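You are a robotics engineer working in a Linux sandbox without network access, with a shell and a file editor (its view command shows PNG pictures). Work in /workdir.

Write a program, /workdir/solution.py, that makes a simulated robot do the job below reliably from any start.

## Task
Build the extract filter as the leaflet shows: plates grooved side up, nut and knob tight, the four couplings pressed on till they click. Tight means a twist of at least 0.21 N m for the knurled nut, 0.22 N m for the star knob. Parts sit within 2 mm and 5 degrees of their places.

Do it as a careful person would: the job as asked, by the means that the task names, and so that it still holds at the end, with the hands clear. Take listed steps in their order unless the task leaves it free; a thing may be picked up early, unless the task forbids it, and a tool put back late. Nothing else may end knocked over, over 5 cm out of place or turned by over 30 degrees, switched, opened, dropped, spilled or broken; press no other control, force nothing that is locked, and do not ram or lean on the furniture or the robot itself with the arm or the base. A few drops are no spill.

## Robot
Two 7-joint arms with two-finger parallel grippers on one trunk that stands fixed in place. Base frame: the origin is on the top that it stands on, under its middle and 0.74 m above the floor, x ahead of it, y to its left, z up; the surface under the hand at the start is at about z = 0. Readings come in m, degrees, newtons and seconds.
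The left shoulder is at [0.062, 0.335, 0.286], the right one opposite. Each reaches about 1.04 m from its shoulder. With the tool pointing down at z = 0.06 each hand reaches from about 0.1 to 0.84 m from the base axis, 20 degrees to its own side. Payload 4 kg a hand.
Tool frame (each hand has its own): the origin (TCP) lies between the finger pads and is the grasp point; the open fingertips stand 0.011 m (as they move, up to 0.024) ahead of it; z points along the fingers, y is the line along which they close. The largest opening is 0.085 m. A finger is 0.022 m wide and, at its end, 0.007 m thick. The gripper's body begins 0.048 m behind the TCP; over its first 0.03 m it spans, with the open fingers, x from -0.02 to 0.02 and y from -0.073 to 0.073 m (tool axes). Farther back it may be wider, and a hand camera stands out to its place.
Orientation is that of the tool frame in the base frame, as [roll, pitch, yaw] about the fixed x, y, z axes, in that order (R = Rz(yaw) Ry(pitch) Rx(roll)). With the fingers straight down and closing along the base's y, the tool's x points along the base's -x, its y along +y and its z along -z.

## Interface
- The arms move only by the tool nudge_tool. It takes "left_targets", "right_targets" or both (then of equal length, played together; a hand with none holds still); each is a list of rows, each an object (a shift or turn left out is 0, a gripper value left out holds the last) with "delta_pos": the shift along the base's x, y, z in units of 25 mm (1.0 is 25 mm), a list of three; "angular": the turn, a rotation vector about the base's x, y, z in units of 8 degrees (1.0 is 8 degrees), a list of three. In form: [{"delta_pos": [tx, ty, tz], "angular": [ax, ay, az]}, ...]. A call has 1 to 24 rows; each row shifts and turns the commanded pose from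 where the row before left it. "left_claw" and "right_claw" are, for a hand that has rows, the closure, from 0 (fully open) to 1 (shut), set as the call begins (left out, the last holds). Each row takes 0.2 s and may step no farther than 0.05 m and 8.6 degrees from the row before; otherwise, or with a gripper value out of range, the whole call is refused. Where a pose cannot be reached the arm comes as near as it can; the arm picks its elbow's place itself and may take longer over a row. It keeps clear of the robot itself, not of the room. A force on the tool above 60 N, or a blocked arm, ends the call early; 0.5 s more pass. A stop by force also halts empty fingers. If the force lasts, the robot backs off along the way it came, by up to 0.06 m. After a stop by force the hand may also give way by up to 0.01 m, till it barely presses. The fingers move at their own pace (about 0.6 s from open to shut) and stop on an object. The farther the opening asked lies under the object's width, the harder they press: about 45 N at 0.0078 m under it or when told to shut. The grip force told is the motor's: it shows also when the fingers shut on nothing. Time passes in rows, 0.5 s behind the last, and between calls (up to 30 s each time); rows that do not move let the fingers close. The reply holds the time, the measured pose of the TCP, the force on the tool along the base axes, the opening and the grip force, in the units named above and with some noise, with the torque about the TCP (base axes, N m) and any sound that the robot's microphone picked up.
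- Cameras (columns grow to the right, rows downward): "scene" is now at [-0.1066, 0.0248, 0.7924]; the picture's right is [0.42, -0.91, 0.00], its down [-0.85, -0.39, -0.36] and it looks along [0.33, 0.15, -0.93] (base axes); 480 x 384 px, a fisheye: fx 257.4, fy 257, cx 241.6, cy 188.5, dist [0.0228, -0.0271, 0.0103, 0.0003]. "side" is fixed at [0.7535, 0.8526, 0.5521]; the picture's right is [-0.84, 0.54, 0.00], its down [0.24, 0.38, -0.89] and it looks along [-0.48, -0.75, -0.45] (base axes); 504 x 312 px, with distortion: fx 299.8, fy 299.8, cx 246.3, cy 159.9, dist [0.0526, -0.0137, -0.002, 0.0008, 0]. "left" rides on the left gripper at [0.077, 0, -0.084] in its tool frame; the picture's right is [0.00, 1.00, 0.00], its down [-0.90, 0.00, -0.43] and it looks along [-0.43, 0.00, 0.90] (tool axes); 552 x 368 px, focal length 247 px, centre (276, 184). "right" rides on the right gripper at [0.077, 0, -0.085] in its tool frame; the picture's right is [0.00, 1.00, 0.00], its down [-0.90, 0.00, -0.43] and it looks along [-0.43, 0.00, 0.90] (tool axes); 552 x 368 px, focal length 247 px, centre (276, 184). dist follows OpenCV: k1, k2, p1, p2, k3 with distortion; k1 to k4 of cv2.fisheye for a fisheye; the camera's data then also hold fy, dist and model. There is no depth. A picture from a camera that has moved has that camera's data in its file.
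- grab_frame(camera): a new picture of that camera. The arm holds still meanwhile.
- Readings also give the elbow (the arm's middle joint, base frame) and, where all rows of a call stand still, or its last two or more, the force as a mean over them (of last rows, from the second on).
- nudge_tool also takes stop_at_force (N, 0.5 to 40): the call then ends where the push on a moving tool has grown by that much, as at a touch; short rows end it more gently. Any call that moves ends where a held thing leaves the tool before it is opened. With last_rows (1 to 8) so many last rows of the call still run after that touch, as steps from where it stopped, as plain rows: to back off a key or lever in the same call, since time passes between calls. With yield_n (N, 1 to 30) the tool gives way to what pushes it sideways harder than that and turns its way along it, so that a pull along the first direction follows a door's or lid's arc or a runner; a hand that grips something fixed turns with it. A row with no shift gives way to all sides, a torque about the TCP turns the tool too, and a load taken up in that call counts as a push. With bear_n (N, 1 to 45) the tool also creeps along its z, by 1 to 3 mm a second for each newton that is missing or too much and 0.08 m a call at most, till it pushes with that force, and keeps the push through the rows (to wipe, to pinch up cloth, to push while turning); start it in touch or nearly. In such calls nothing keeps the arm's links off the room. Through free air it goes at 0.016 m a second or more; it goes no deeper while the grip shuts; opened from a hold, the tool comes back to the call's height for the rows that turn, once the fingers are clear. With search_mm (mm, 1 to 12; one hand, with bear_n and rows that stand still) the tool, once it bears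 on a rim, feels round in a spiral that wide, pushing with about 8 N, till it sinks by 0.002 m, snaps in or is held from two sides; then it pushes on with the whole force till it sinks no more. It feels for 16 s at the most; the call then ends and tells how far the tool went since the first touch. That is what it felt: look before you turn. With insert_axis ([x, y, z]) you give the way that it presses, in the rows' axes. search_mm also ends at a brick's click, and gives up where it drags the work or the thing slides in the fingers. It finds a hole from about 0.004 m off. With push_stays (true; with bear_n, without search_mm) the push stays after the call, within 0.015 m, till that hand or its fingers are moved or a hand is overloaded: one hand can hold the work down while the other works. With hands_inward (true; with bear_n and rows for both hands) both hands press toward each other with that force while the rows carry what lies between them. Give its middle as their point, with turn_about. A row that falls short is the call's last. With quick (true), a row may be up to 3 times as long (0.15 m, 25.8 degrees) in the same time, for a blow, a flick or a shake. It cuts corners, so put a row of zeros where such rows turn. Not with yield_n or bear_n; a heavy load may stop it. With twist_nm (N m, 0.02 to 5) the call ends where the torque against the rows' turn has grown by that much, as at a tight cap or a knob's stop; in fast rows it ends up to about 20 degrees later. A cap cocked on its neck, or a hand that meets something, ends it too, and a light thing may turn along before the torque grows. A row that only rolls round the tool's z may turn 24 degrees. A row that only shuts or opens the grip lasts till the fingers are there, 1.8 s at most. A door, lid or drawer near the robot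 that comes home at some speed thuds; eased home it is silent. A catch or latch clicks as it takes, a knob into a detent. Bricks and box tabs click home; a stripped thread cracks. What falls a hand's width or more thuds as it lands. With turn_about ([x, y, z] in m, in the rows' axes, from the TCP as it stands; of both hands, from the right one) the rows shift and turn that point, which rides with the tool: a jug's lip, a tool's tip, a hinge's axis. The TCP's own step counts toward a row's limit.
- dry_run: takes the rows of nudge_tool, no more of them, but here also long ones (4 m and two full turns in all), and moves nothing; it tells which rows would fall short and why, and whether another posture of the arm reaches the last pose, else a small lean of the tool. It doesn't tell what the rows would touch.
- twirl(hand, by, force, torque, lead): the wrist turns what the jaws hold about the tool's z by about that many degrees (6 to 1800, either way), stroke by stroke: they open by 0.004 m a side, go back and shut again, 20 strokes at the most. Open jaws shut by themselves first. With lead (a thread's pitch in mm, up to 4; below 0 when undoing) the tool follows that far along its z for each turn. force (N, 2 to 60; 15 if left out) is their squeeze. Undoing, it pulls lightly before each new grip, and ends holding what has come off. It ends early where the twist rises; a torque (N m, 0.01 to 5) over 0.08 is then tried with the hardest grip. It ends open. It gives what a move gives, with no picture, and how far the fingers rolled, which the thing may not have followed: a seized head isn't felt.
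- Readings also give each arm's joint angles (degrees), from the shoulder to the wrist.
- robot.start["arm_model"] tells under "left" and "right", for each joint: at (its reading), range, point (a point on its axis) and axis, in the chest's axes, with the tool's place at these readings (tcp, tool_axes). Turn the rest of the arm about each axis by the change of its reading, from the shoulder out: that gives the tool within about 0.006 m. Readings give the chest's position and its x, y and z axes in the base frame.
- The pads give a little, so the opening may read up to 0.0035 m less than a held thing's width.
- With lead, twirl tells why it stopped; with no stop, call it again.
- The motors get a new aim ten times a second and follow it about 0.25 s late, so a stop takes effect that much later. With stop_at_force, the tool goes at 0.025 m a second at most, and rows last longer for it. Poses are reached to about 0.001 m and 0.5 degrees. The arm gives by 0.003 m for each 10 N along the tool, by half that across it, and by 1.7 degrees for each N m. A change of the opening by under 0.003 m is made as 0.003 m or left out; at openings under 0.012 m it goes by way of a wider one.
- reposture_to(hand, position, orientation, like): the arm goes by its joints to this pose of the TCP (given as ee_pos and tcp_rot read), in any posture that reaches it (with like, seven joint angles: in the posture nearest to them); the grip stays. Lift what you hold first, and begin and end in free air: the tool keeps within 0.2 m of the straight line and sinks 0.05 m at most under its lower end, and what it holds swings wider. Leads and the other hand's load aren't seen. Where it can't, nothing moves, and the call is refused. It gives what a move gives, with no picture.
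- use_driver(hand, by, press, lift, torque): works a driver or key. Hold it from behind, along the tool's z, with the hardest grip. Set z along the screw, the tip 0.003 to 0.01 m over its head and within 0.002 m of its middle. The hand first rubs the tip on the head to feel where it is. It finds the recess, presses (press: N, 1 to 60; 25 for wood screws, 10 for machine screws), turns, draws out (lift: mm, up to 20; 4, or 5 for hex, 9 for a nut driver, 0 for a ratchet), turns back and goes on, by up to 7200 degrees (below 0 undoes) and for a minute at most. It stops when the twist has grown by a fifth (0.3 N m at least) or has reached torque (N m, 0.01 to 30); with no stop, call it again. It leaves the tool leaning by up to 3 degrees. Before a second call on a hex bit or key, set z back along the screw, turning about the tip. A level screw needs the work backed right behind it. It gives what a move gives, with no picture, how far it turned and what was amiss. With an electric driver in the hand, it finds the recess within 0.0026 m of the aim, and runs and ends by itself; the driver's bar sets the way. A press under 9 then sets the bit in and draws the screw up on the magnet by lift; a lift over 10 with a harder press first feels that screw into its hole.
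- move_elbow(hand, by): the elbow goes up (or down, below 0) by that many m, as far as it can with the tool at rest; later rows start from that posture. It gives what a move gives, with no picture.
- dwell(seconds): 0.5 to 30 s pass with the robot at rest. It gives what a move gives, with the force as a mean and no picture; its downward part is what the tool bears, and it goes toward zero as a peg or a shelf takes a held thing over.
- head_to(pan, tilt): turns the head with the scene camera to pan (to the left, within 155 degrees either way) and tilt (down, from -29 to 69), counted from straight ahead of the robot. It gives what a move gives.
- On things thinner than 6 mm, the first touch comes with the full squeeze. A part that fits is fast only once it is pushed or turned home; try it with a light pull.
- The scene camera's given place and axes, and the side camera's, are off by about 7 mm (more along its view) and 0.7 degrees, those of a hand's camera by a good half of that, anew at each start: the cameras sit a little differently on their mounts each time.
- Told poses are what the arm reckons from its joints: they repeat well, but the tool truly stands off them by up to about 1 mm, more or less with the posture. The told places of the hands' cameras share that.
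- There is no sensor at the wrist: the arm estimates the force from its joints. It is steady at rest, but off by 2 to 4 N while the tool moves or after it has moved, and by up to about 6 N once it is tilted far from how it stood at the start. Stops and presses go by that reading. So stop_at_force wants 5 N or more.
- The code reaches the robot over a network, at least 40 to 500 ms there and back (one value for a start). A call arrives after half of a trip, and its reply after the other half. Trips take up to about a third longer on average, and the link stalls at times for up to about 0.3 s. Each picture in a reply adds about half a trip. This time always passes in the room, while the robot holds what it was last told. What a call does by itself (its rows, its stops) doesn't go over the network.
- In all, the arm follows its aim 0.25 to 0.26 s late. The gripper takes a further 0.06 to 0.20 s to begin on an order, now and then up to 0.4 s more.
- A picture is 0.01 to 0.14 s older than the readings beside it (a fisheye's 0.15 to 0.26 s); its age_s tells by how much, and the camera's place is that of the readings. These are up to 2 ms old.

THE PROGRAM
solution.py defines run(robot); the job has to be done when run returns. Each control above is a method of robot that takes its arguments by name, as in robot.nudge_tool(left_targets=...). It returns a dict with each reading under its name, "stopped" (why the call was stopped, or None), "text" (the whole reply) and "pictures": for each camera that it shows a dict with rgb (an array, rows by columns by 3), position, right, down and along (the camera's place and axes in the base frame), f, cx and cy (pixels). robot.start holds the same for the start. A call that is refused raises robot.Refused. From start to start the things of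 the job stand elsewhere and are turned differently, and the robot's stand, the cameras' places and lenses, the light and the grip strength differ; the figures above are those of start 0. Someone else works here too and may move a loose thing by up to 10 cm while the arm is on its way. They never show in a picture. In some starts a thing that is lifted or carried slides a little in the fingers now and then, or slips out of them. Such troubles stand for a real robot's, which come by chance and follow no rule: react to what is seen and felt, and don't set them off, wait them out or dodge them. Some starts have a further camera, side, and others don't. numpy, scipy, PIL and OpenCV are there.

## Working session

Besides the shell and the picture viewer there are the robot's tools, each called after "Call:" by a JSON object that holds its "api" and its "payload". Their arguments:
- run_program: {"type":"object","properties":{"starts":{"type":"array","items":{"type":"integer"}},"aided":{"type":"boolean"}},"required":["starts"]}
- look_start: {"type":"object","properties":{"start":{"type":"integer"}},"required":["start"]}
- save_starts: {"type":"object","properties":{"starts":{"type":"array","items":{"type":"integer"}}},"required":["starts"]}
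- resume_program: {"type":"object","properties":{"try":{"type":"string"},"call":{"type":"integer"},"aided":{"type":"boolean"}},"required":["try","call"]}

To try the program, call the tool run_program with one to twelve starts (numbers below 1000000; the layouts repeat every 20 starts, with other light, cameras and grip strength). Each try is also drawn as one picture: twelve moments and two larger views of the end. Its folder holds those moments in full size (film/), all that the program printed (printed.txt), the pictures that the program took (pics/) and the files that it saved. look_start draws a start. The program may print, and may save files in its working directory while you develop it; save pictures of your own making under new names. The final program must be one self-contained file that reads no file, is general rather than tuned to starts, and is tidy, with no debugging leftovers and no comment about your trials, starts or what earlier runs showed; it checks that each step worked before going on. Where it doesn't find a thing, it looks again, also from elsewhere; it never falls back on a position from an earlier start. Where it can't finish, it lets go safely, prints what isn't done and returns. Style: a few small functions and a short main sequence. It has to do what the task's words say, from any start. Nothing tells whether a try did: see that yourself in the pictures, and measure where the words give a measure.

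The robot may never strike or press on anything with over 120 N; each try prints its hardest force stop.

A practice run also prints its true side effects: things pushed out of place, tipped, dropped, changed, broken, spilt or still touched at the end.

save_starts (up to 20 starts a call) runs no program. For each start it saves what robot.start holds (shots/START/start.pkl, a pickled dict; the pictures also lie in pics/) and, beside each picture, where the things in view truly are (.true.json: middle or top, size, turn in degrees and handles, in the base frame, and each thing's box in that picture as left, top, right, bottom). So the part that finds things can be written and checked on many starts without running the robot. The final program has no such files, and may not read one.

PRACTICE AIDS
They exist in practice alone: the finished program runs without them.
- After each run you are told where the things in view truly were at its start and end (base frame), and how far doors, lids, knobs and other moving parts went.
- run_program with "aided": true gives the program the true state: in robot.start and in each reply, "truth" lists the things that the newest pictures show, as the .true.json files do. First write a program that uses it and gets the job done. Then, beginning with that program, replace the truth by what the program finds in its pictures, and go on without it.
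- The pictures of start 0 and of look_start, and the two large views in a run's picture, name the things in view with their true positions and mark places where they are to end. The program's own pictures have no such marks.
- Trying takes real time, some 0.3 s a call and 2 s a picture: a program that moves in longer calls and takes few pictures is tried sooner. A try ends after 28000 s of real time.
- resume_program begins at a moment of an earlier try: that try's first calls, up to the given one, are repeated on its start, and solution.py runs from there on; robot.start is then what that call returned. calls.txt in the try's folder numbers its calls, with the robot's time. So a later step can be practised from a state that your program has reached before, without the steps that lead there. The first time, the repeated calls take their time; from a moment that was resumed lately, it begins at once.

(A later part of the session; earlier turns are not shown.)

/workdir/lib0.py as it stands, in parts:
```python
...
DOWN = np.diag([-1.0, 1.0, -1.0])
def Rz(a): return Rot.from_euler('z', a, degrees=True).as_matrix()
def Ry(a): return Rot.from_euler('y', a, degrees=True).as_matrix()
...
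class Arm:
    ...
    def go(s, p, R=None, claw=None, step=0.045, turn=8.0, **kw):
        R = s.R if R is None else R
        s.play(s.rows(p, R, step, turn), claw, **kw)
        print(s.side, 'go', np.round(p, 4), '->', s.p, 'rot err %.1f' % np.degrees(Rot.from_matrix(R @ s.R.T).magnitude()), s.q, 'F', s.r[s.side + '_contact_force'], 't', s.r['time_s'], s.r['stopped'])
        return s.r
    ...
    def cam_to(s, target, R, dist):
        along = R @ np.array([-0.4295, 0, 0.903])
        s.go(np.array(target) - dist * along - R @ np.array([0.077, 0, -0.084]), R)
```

```bash
cd /workdir; ls runs/003_start0 runs/003_start0/pics; head -50 runs/003_start0/printed.txt; cat runs/003_start0/calls.txt | head; cat > mont.py <<'E'
import sys,cv2,numpy as np
# usage: mont.py out cols scale rot files...
out,cols,sc,rot=sys.argv[1],int(sys.argv[2]),float(sys.argv[3]),int(sys.argv[4])
ims=[]
for f in sys.argv[5:]:
    a=cv2.imread(f)
    if rot: a=a[::-1,::-1]
    a=cv2.resize(a,None,fx=sc,fy=sc,interpolation=cv2.INTER_CUBIC)
    cv2.putText(a,f.split('/')[-1][:-4],(4,16),0,0.55,(0,255,255),1,cv2.LINE_AA)
    ims.append(a)
H=max(i.shape[0] for i in ims);W=max(i.shape[1] for i in ims)
ims=[np.pad(i,((0,H-i.shape[0]),(0,W-i.shape[1]),(0,0))) for i in ims]
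while len(ims)%cols: ims.append(ims[0]*0)
cv2.imwrite(out,np.vstack([np.hstack(ims[i:i+cols]) for i in range(0,len(ims),cols)]))
E
```

```text
runs/003_start0:
calls.txt
film
film.png
pics
printed.txt
solution.py

runs/003_start0/pics:
000_left.json
000_left.png
000_right.json
000_right.png
000_scene.json
000_scene.png
000_side.json
000_side.png
004_left.json
004_left.png
006_left.json
006_left.png
008_left.json
008_left.png
012_left.json
012_left.png
014_left.json
014_left.png
016_left.json
016_left.png
020_left.json
020_left.png
022_left.json
022_left.png
024_left.json
024_left.png
027_left.json
027_left.png
030_left.json
030_left.png
034_left.json
034_left.png
038_right.json
038_right.png
040_right.json
040_right.png
043_right.json
043_right.png
right go [ 0.33 -0.4   0.42] -> [ 0.3302 -0.4002  0.4184] rot err 0.3 [ 64.  -15.7  59.2  91.8  13.3  96.4 175.7] F [0.6, -0.4, 0.2] t 2.5 None
time_s: 2.5
left_ee_pos: [0.3553, 0.1202, 0.4013]
left_tcp_rot: [-180.0, 0.1, 179.7]
left_contact_force: [-0.2, 0.0, 0.4]
left_torque: [0.02, 0.01, 0.02]
left_opening: 0.0853
left_finger_force: 0.0
left_joint angles: [19.2, 7.4, -18.9, 81.6, 2.5, 91.3, 142.4]
left_elbow: [0.111, 0.318, 0.7029]
right_ee_pos: [0.3302, -0.4002, 0.4184]
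right_tcp_rot: [179.7, -0.1, -180.0]
right_contact_force: [0.6, -0.4, 0.2]
right_torque: [-0.02, 0.27, -0.15]
right_opening: 0.0853
right_finger_force: 0.1
right_joint angles: [64.0, -15.7, 59.2, 91.8, 13.3, 96.4, 175.7]
right_elbow: [0.02, -0.4321, 0.692]
right joints allow a turn about the tool's z of: [360.0, -40.0]
chest position: [-0.0001, -0.0002, 0.2859]
chest axes: [[1.0, 0.0, 0.0], [0.0, 1.0, 0.0], [0.0, 0.0, 1.0]]
head pan, tilt: [24.9, 68.8]
dict_keys(['stopped', 'text', 'time_s', 'left_ee_pos', 'left_tcp_rot', 'left_contact_force', 'left_torque', 'left_opening', 'left_finger_force', 'left_joint angles', 'left_elbow', 'right_ee_pos', 'right_tcp_rot', 'right_contact_force', 'right_torque', 'right_opening', 'right_finger_force', 'right_joint angles', 'right_elbow', "right joints allow a turn about the tool's z of", 'chest position', 'chest axes', 'head pan, tilt', 'pictures']) dict_keys([])
left go [0.6144 0.235  0.2383] -> [0.6145 0.2347 0.2384] rot err 0.3 [  5.   23.  -10.3  97.   16.2  36.7 155.6] F [0.3, -0.4, 1.1] t 5.4 None
left go [0.5612 0.235  0.1711] -> [0.5616 0.2352 0.1704] rot err 0.3 [ 10.   22.9  -5.5 112.4  22.5  22.1 145.9] F [0.9, 0.7, 1.0] t 7.2 None
left go [0.5099 0.235  0.1063] -> [0.5098 0.2352 0.1063] rot err 0.3 [ 23.8  26.    9.7 126.2  31.3   4.6 133.7] F [0.0, -1.0, 1.4] t 8.2 None
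left go [0.4598 0.2352 0.3063] -> [0.46   0.235  0.3064] rot err 0.1 [ 13.3  -0.6  -5.9 113.   11.6  44.3 154.3] F [-0.2, -0.9, 0.0] t 9.8 None
left go [0.6144 0.02   0.2383] -> [0.6153 0.0195 0.2375] rot err 0.5 [ 32.1  34.4  -6.9  77.2  24.4  51.  130.4] F [-0.4, -0.7, 0.0] t 11.7 None
left go [0.5612 0.02   0.1711] -> [0.5614 0.021  0.1723] rot err 0.5 [ 37.5  32.9  -3.4  93.8  30.1  37.  118.3] F [-0.4, -0.5, 2.4] t 12.8 None
left go [0.5099 0.02   0.1063] -> [0.5098 0.0197 0.106 ] rot err 0.0 [ 47.2  35.4   4.6 104.9  35.1  25.4 106.1] F [0.7, -1.6, 0.3] t 13.8 None
left go [0.4598 0.0197 0.306 ] -> [0.4585 0.0198 0.307 ] rot err 0.1 [ 43.8  15.9  -6.7  93.4  25.   56.7 118.7] F [-0.1, -1.2, 1.3] t 15.4 None
left go [0.2381 0.115  0.2169] -> [0.239  0.1159 0.2161] rot err 0.2 [ 37.3   3.4 -13.3 121.7   1.1  55.  128.9] F [-1.0, -1.5, 1.8] t 17.1 None
left go [0.294  0.22   0.0995] -> [0.2941 0.2196 0.1   ] rot err 0.6 [ 23.8  16.4  -1.3 136.6   0.6  27.5 154.1] F [0.1, -1.0, 1.6] t 18.7 None
left go [0.4183 0.437  0.0705] -> [0.4183 0.435  0.0712] rot err 0.4 [-32.   32.1 -21.2 118.5  20.8  32.7 176.4] F [-0.4, -0.3, 0.2] t 21.4 None
left go [0.4183 0.29   0.0705] -> [0.4182 0.2917 0.0704] rot err 0.4 [-14.5  32.8 -27.8 120.2  26.9  33.4 147.7] F [0.5, -1.3, 0.0] t 23.6 None
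left go [0.3753 0.29   0.1608] -> [0.3754 0.2893 0.1601] rot err 0.5 [-24.   17.4 -38.4 121.6  15.5  45.2 155.7] F [-0.5, -0.7, 0.9] t 24.8 None
left go [0.5253 0.39   0.1608] -> [0.5245 0.3889 0.1604] rot err 0.4 [-29.6  35.2 -35.2  93.6  22.9  59.  167.1] F [-1.0, -1.6, -0.3] t 27.1 None
left go [0.2253 0.39   0.1608] -> [0.2259 0.391  0.1614] rot err 0.1 [-109.6   19.2 -103.7  141.3   26.2   46.3  166.5] F [-0.2, -1.3, 0.8] t 29.6 None
left go [0.264  0.39   0.0795] -> [0.264  0.3895 0.0797] rot err 0.2 [-60.5  28.3 -57.6 144.8  52.9  30.  137.4] F [-0.9, -2.0, 1.5] t 30.9 None
left go [0.1824 0.39   0.2511] -> [0.1832 0.391  0.2513] rot err 0.1 [-122.4   37.6 -137.2  132.3   25.1   78.3  153.2] F [-0.5, -0.8, 0.2] t 33.8 None
right go [ 0.274  -0.17    0.0795] -> [ 0.2733 -0.1699  0.0809] rot err 0.3 [ 65.   22.6  35.8 138.  -29.4  26.4 175.4] F [0.6, 0.8, -0.5] t 36.6 None
right go [ 0.434  -0.33    0.0795] -> [ 0.4348 -0.3305  0.0791] rot err 0.2 [ -2.8  29.3  -3.6 118.1   3.6  32.7 176.6] F [0.5, 1.0, -0.6] t 38.6 None
right go [ 0.3782 -0.33    0.1969] -> [ 0.378  -0.3295  0.1975] rot err 0.2 [-22.2  11.2 -25.5 117.9   6.   52.  173.3] F [0.7, 1.0, -0.6] t 39.9 None
right go [ 0.5125 -0.2     0.2147] -> [ 0.5132 -0.1996  0.2146] rot err 0.4 [ -1.1  29.5 -26.2  88.3  13.6  65.6 152.4] F [0.5, -0.1, -1.1] t 41.4 None
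1 2.5 s nudge_tool
2 5.4 s nudge_tool
3 5.4 s grab_frame
4 7.2 s nudge_tool
5 7.2 s grab_frame
6 8.2 s nudge_tool
7 8.2 s grab_frame
8 9.8 s nudge_tool
9 11.7 s nudge_tool
10 11.8 s grab_frame
```

```bash
cd /workdir; P=runs/003_start0/pics; python3 mont.py tmp/a.png 2 1.8 1 $P/004_left.png $P/012_left.png $P/006_left.png $P/014_left.png; python3 mont.py tmp/b.png 1 2.6 1 $P/008_left.png $P/016_left.png
```

```text
(no output)
```

View /workdir/tmp/a.png

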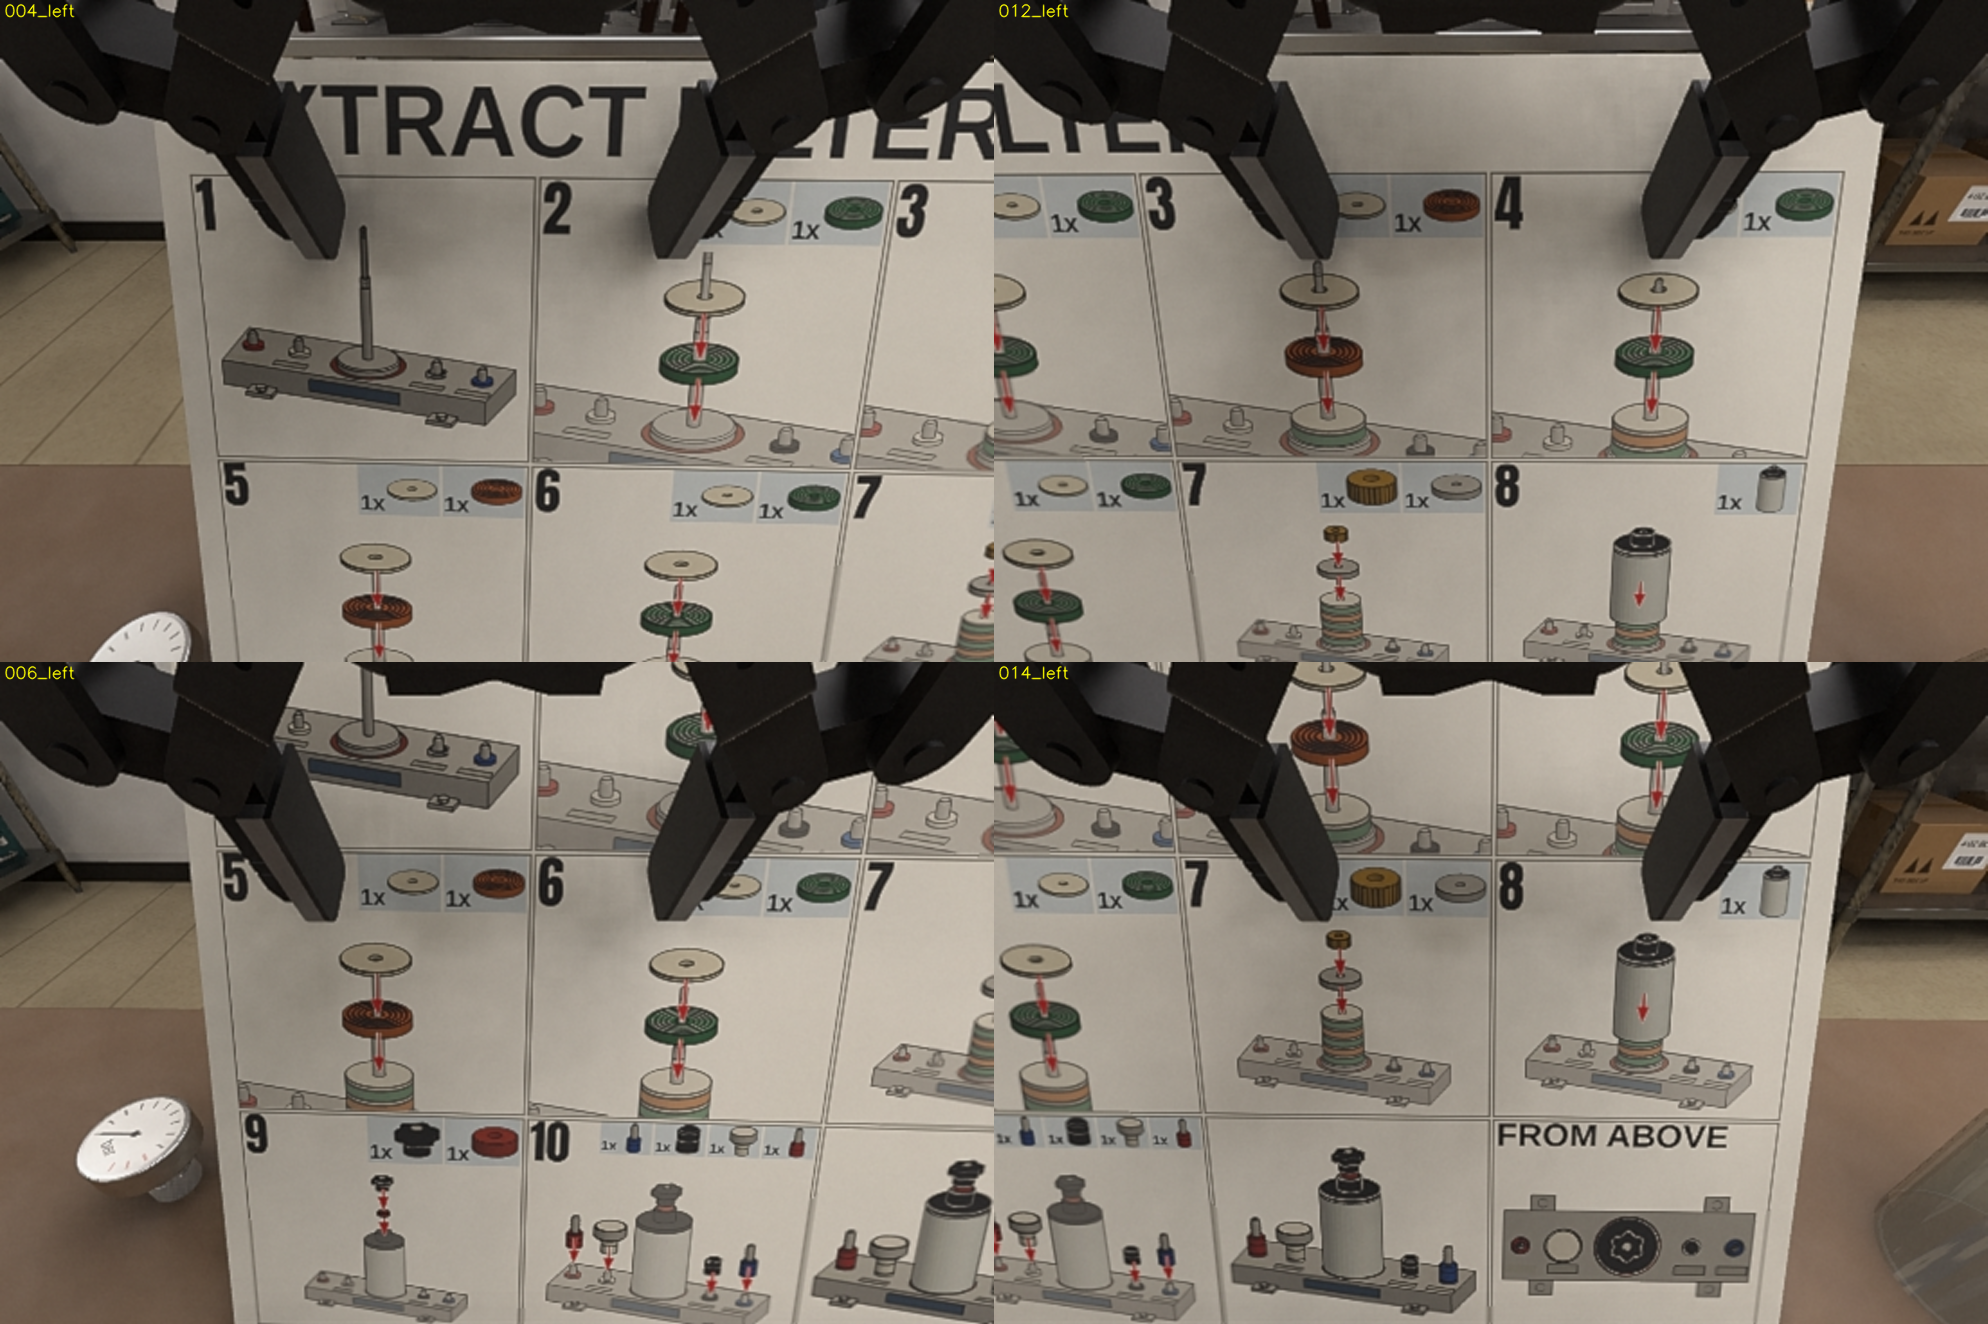

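View /workdir/tmp/b.png

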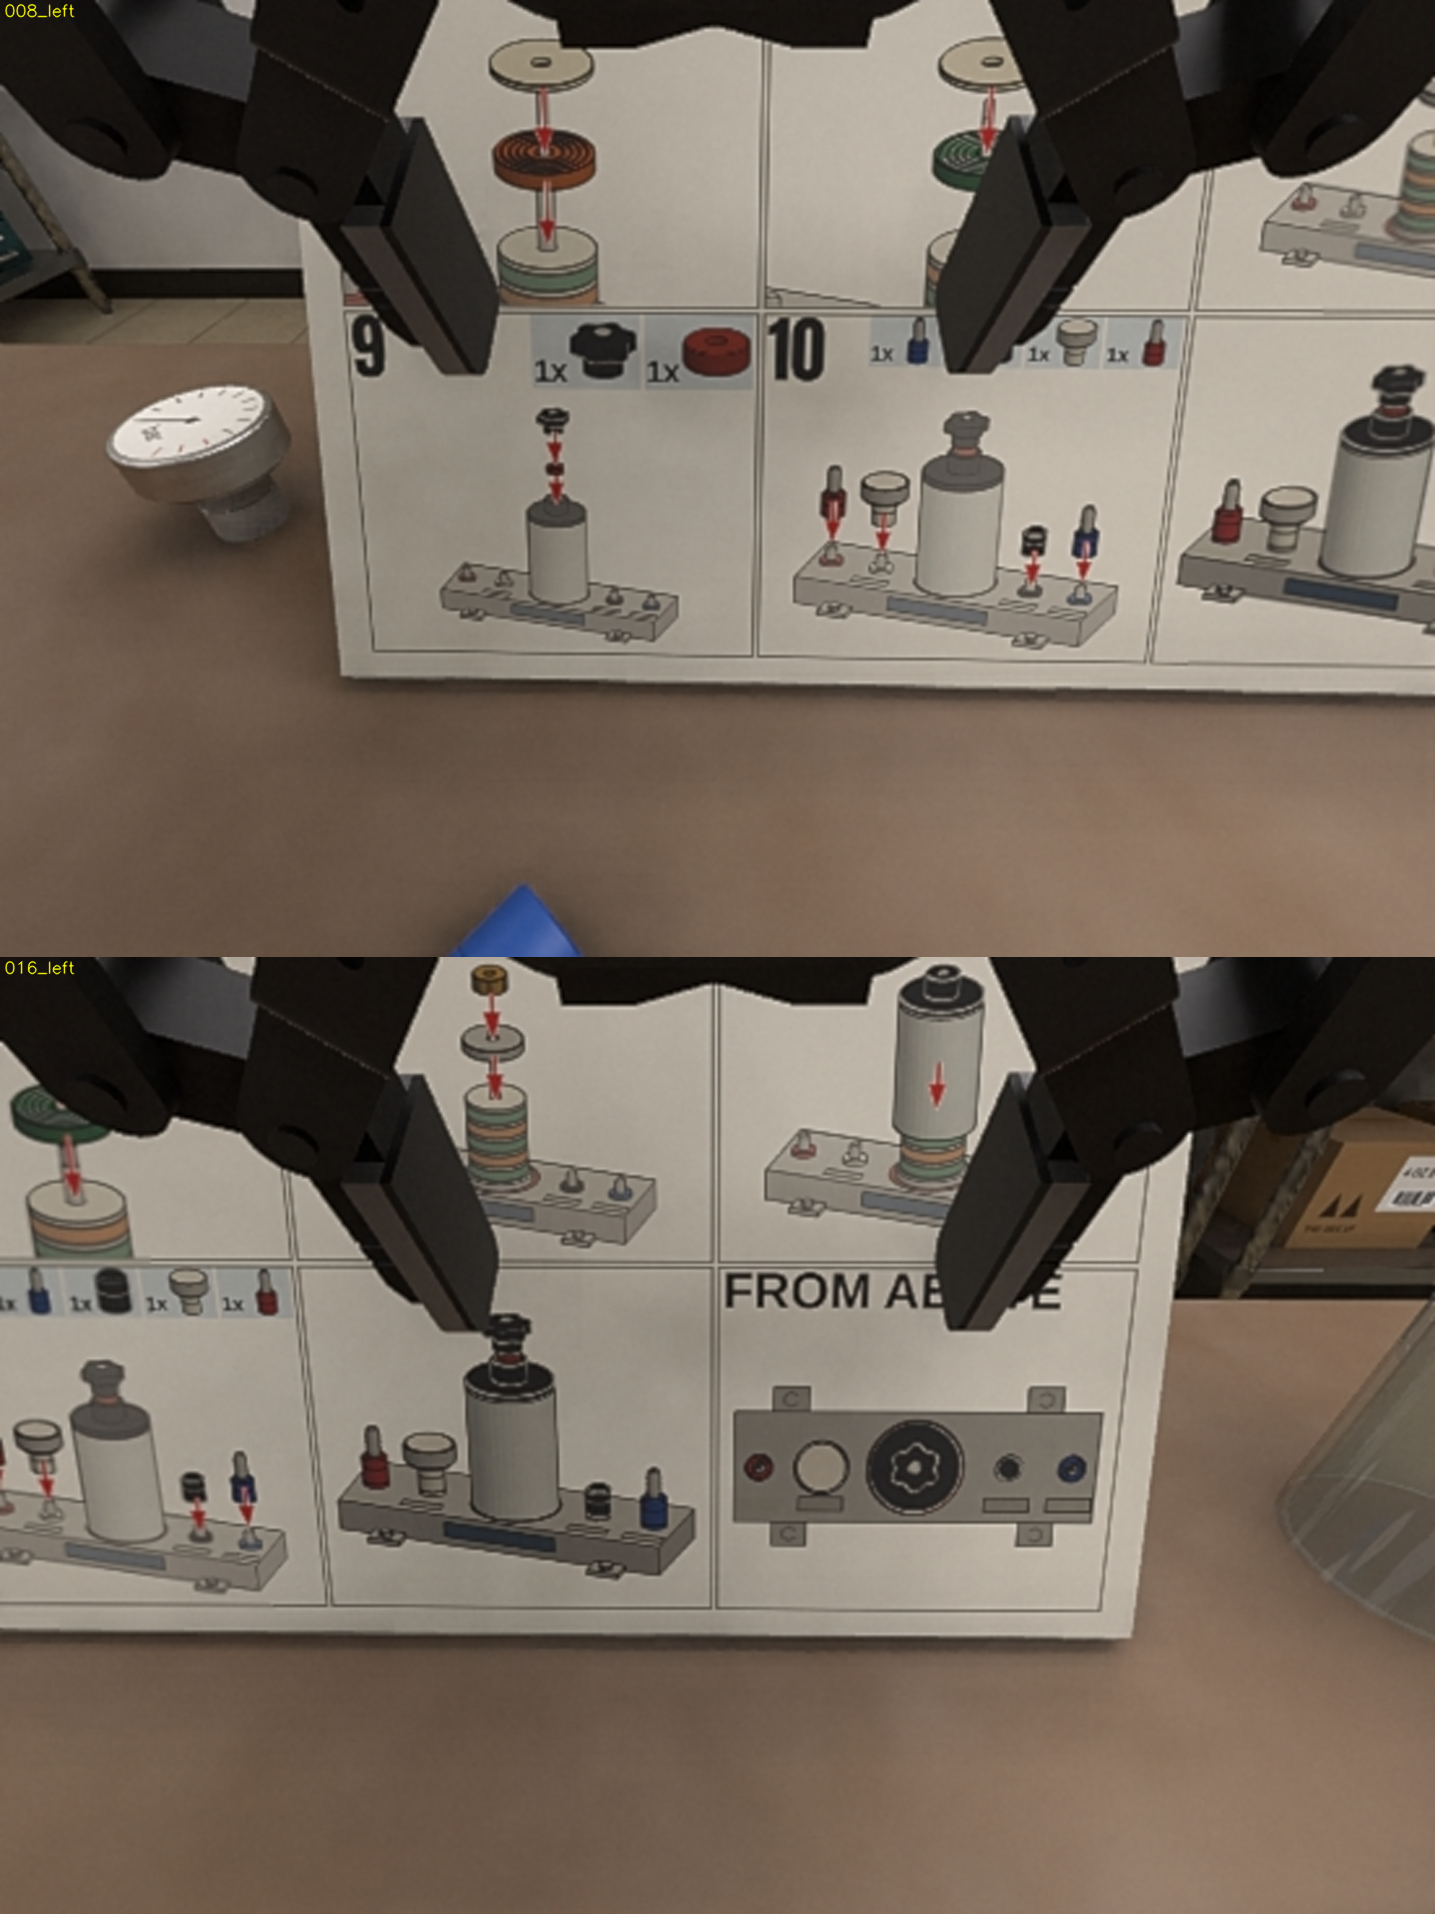

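```bash
cd /workdir; P=runs/003_start0/pics; python3 mont.py tmp/a.png 2 1.8 1 $P/020_left.png $P/022_left.png $P/024_left.png $P/027_left.png; python3 mont.py tmp/b.png 2 1.8 1 $P/034_left.png $P/038_right.png $P/040_right.png $P/043_right.png
```

```text
(no output)
```

View /workdir/tmp/a.png

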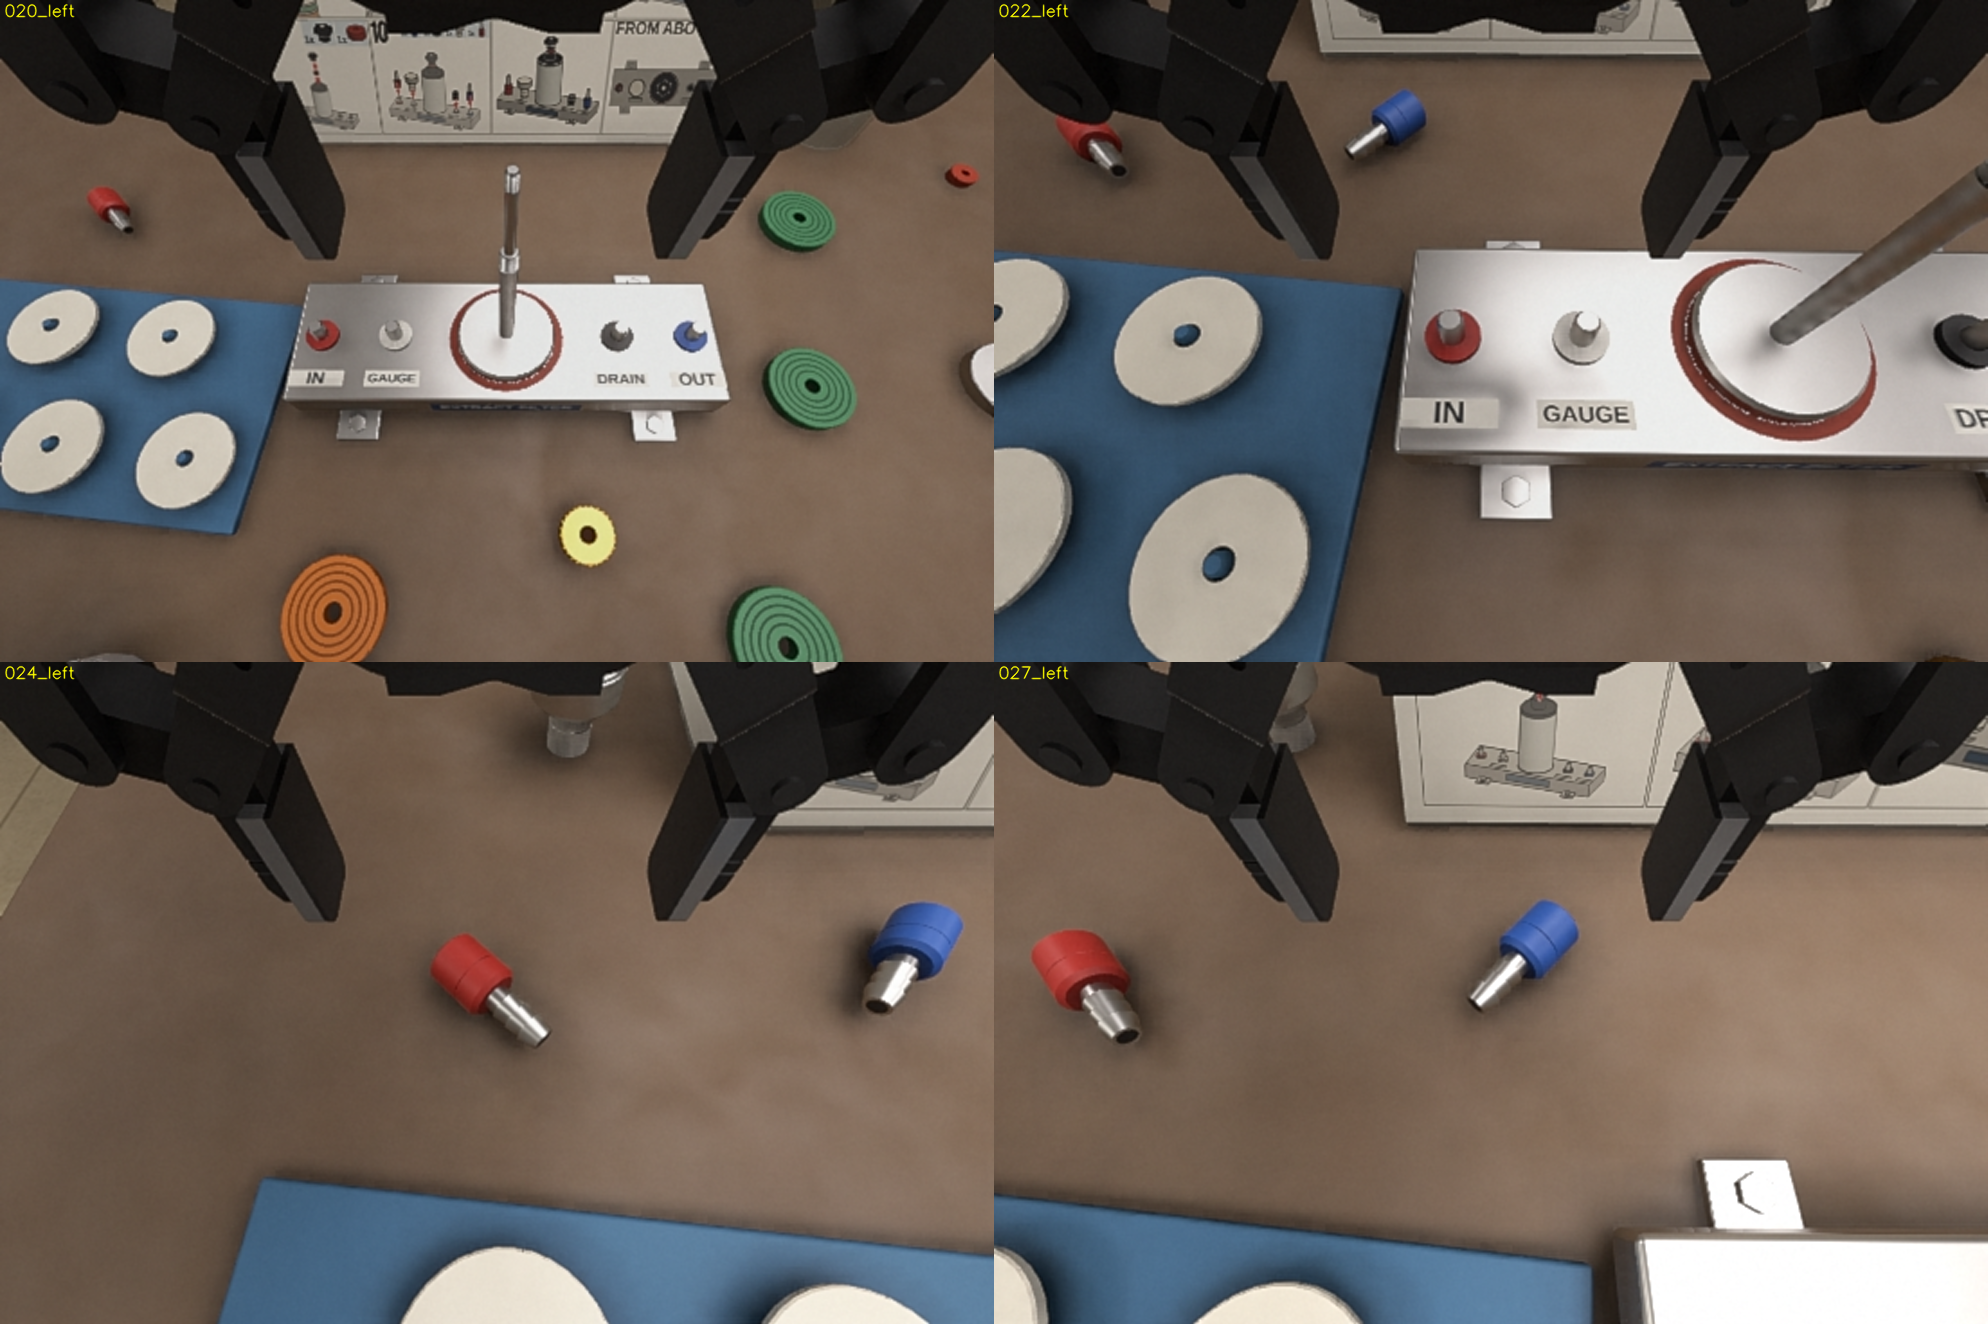

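View /workdir/tmp/b.png

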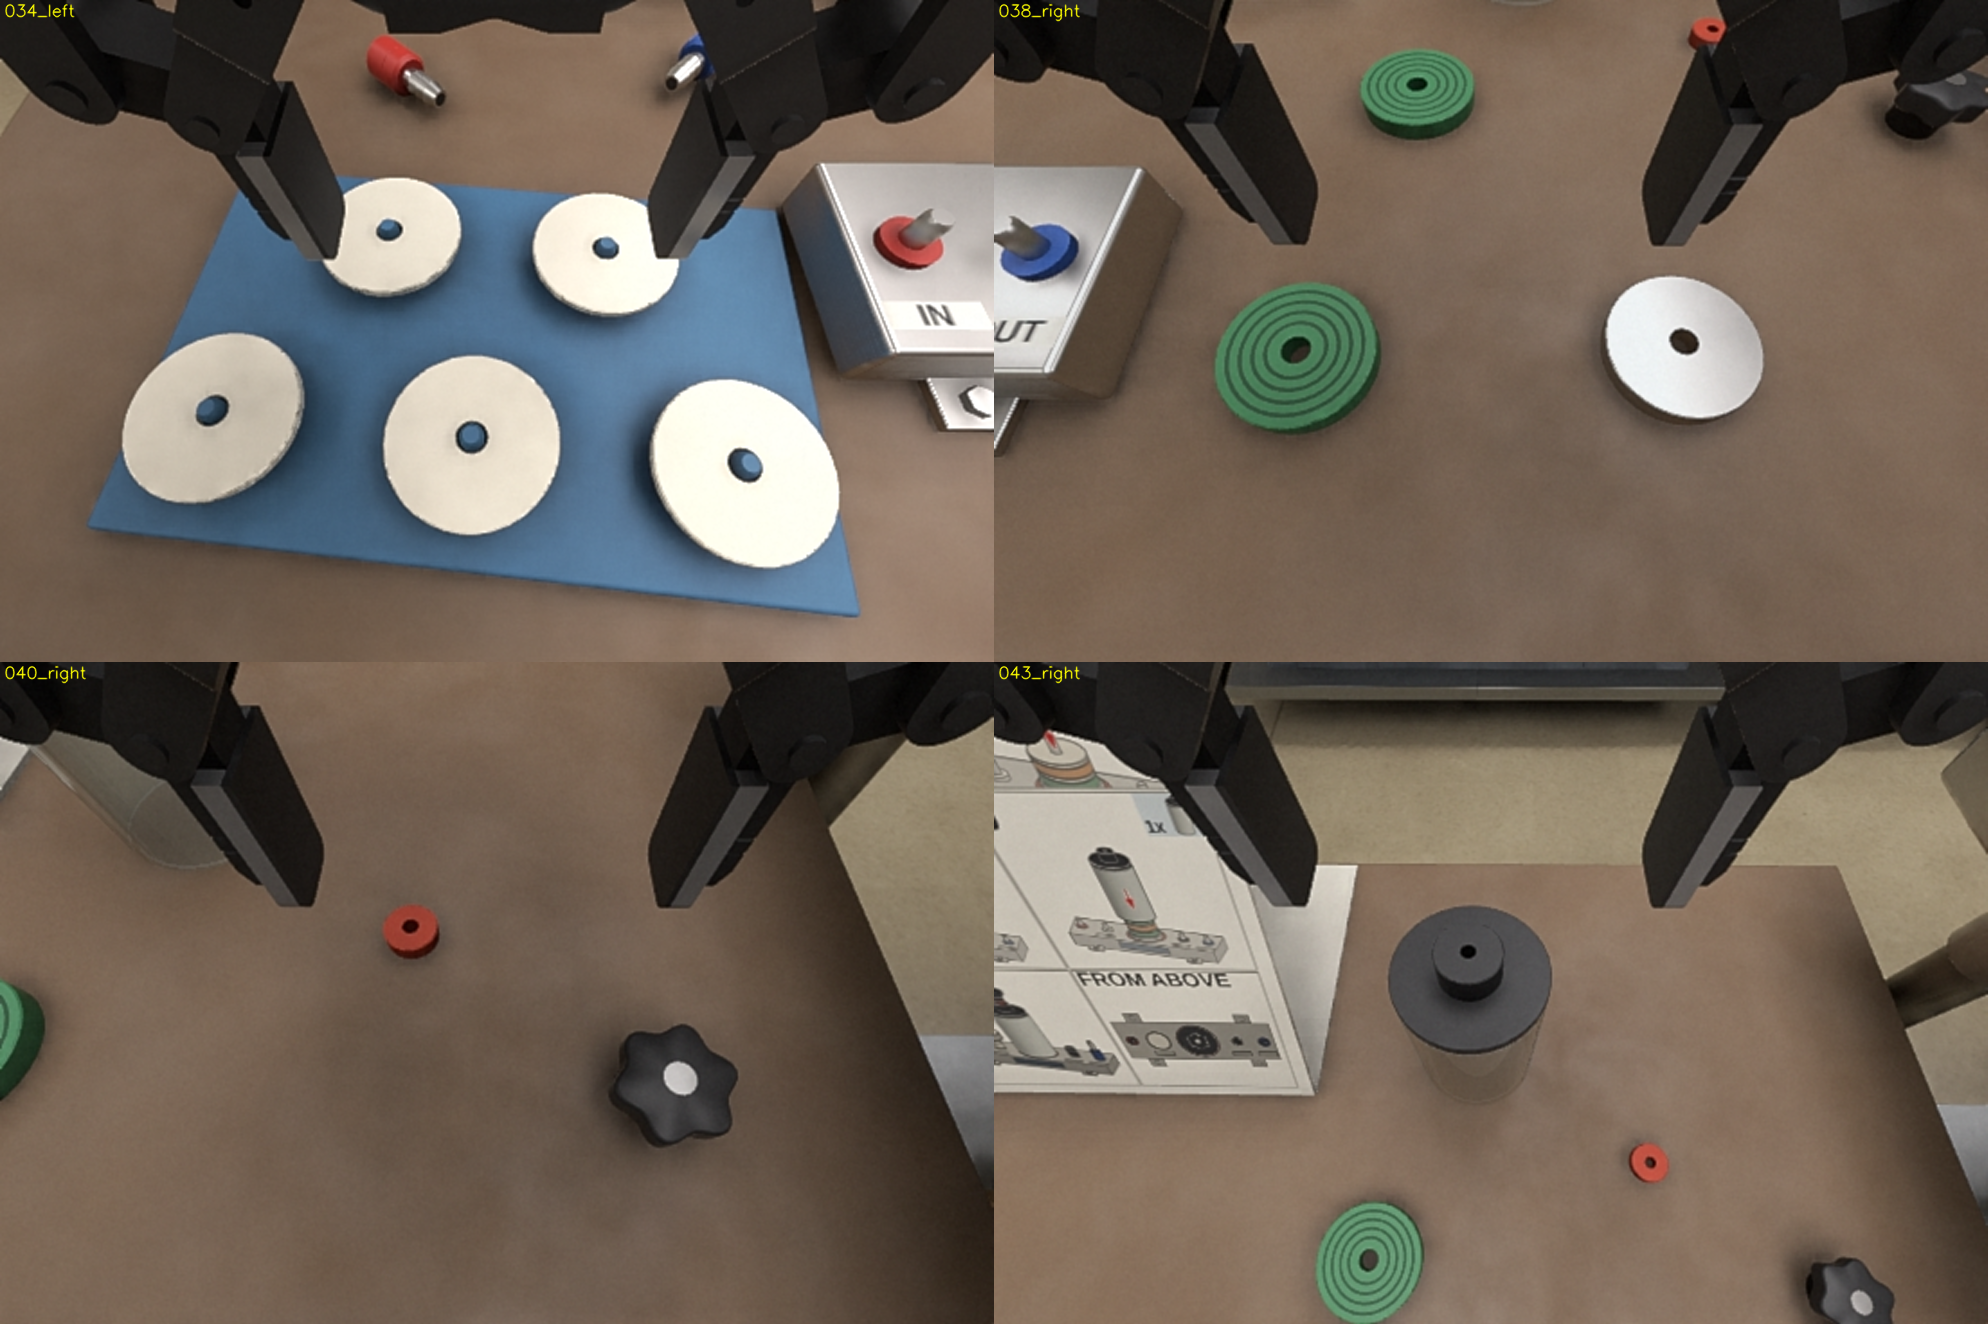

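```bash
cd /workdir; cat lib0.py > solution.py; cat >> solution.py <<'E'
import pickle
def run(robot):
    L, Rr = Arm(robot, 'left'), Arm(robot, 'right')
    log=[]
    def shot(A):
        r=robot.grab_frame(camera=A.side); A.r=r; log.append((A.side,r)); pickle.dump(log,open('tmp_log.pkl','wb'))
    Rr.go([0.33, -0.40, 0.42])
    c=np.array([0.289,0.111,0.04])
    rows=L.rows([0.1,0.33,0.1],DOWN)
    r=robot.dry_run(left_targets=rows); print(r.keys()); print(r['text']); print({k:v for k,v in r.items() if k!='text'})
    r=robot.dry_run(left_targets=L.rows([0.3,0.2,0.3],DOWN)); print(r['text'])
    for yaw,tilt,d in [(0,0,.3),(45,0,.3),(90,0,.3),(135,0,.3),(180,0,.3),(180,25,.3),(135,25,.3),(90,25,.3),(90,-20,.33),(45,-20,.33),(0,-20,.33),(0,25,.3)]:
        L.cam_to(c, Rz(yaw)@Ry(tilt)@DOWN, d+.03); shot(L)
    print(L.r['text'])
    # side views of the rod
    L.go([0.25,0.111,0.3],DOWN)
    L.go([0.25,0.111,0.3],Rz(-70)@Ry(-30)@DOWN)
    L.cam_to([0.289,0.111,0.15], Rz(-70)@Ry(-35)@DOWN, .19); shot(L)
    L.cam_to([0.289,0.111,0.08], Rz(-70)@Ry(-35)@DOWN, .22); shot(L)
    L.go(L.p+[0,0,.15])
    L.go([0.25,0.111,0.3],DOWN)
    L.go([0.30,0.211,0.3],DOWN)
    Rr.go([0.35,-0.1,0.33],DOWN)
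    Rr.go([0.30,0.0,0.33],Rz(90)@Ry(-55)@DOWN); shot(Rr)
    Rr.go([0.30,-0.02,0.28],Rz(90)@Ry(-75)@DOWN); shot(Rr)
    L.go([0.30,0.211,0.3],Rz(90)@DOWN); shot(Rr)
    L.go([0.30,0.211,0.3],Rz(90)@DOWN,claw=0.32); shot(Rr)
    L.go([0.30,0.211,0.3],Rz(90)@DOWN,claw=1); shot(Rr)
    print(L.r['text'])
E
```

```text
(no output)
```

Call:
{"api": "run_program", "payload": {"starts": [0]}}

```text
start 0: the program crashed; ended at 4 s after 5 calls; force stops 0; side effects: none; picture: runs/004_start0/film.png
truly, at the start (base frame, m): outlet plate middle [0.262, -0.102, 0.005], turned 9.0 degrees; filter pad middle [0.226, 0.486, 0.019], turned -95.0 degrees; inlet plate middle [0.018, -0.226, 0.005], turned 73.0 degrees; filter pad middle [0.218, 0.398, 0.019], turned -95.0 degrees; outlet plate middle [0.409, -0.135, 0.005], turned 78.0 degrees; filter pad middle [0.21, 0.31, 0.019], turned -95.0 degrees; inlet plate middle [0.127, 0.208, 0.005], turned 64.0 degrees; filter pad middle [0.302, 0.434, 0.019], turned -95.0 degrees; outlet plate middle [0.112, -0.044, 0.005], turned -75.0 degrees; filter pad middle [0.293, 0.347, 0.019], turned -95.0 degrees; pressure disc middle [0.266, -0.245, 0.005], turned 150.0 degrees; filter bell middle [0.532, -0.192, 0.068], turned 133.0 degrees; sealing washer middle [0.461, -0.298, 0.004], turned -111.0 degrees; knurled nut middle [0.167, 0.062, 0.007], turned 64.0 degrees; star knob middle [0.394, -0.389, 0.013], turned -110.0 degrees; inlet tail middle [0.411, 0.437, 0.011], turned -135.0 degrees
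truly, at the end (base frame, m): outlet plate middle [0.262, -0.102, 0.005], turned 9.0 degrees; filter pad middle [0.226, 0.486, 0.019], turned -95.0 degrees; inlet plate middle [0.018, -0.226, 0.005], turned 73.0 degrees; filter pad middle [0.218, 0.398, 0.019], turned -95.0 degrees; outlet plate middle [0.409, -0.135, 0.005], turned 78.0 degrees; filter pad middle [0.21, 0.31, 0.019], turned -95.0 degrees; inlet plate middle [0.127, 0.208, 0.005], turned 64.0 degrees; filter pad middle [0.302, 0.434, 0.019], turned -95.0 degrees; outlet plate middle [0.112, -0.044, 0.005], turned -75.0 degrees; filter pad middle [0.293, 0.347, 0.019], turned -95.0 degrees; pressure disc middle [0.266, -0.245, 0.005], turned 150.0 degrees; filter bell middle [0.532, -0.192, 0.068], turned 133.0 degrees; sealing washer middle [0.461, -0.298, 0.004], turned -111.0 degrees; knurled nut middle [0.167, 0.062, 0.007], turned 64.0 degrees; star knob middle [0.394, -0.389, 0.013], turned -110.0 degrees; inlet tail middle [0.411, 0.437, 0.011], turned -135.0 degrees
right go [ 0.33 -0.4   0.42] -> [ 0.33   -0.4003  0.4191] rot err 0.1 [ 63.9 -15.8  58.9  91.7  13.4  96.5 175.5] F [0.9, -0.4, 0.0] t 2.6 None
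dict_keys(['stopped', 'text', 'left hand would fall short', 'pictures'])
left hand would fall short: row 8, 9, 10 (row 8: joint 4 at its end (1 is at the shoulder); short by 0.045 m and 0.0 degrees; no clear posture reaches the last pose from here)
{'stopped': None, 'left hand would fall short': 'row 8, 9, 10 (row 8: joint 4 at its end (1 is at the shoulder); short by 0.045 m and 0.0 degrees; no clear posture reaches the last pose from here)', 'pictures': {}}
every row is in reach
left go [0.2243 0.111  0.254 ] -> [0.2243 0.1107 0.2542] rot err 0.4 [ 2.610e+01 -1.000e-01 -2.660e+01  1.171e+02  1.000e-01  6.300e+01
  1.276e+02] F [0.1, -0.7, 1.3] t 4.4 None
Traceback (most recent call last):
  File "solution.py", line 51, in run
    L.cam_to(c, Rz(yaw)@Ry(tilt)@DOWN, d+.03); shot(L)
    ~~~~~~~~^^^^^^^^^^^^^^^^^^^^^^^^^^^^^^^^^
  File "solution.py", line 38, in cam_to
    s.go(np.array(target) - dist * along - R @ np.array([0.077, 0, -0.084]), R)
    ~~~~^^^^^^^^^^^^^^^^^^^^^^^^^^^^^^^^^^^^^^^^^^^^^^^^^^^^^^^^^^^^^^^^^^^^^^^
  File "solution.py", line 31, in go
    s.play(s.rows(p, R, step, turn), claw, **kw)
           ~~~~~~^^^^^^^^^^^^^^^^^^
  File "solution.py", line 18, in rows
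    d = np.array(p) - s.p
                      ^^^
  File "solution.py", line 12, in p
    def p(s): return np.array(s.r[s.side + '_ee_pos'], float)
                              ~~~^^^^^^^^^^^^^^^^^^^^
KeyError: 'left_ee_pos'
```

```bash
cd /workdir; sed -i 's/r=robot.grab_frame(camera=A.side); A.r=r; log.append((A.side,r));/r=robot.grab_frame(camera=A.side); log.append((A.side,A.r,r));/' solution.py; sed -i '1a np.set_printoptions(suppress=True, linewidth=200)' solution.py lib0.py; grep -n "def shot" -A1 solution.py
```

```text
44:    def shot(A):
45-        r=robot.grab_frame(camera=A.side); log.append((A.side,A.r,r)); pickle.dump(log,open('tmp_log.pkl','wb'))
```

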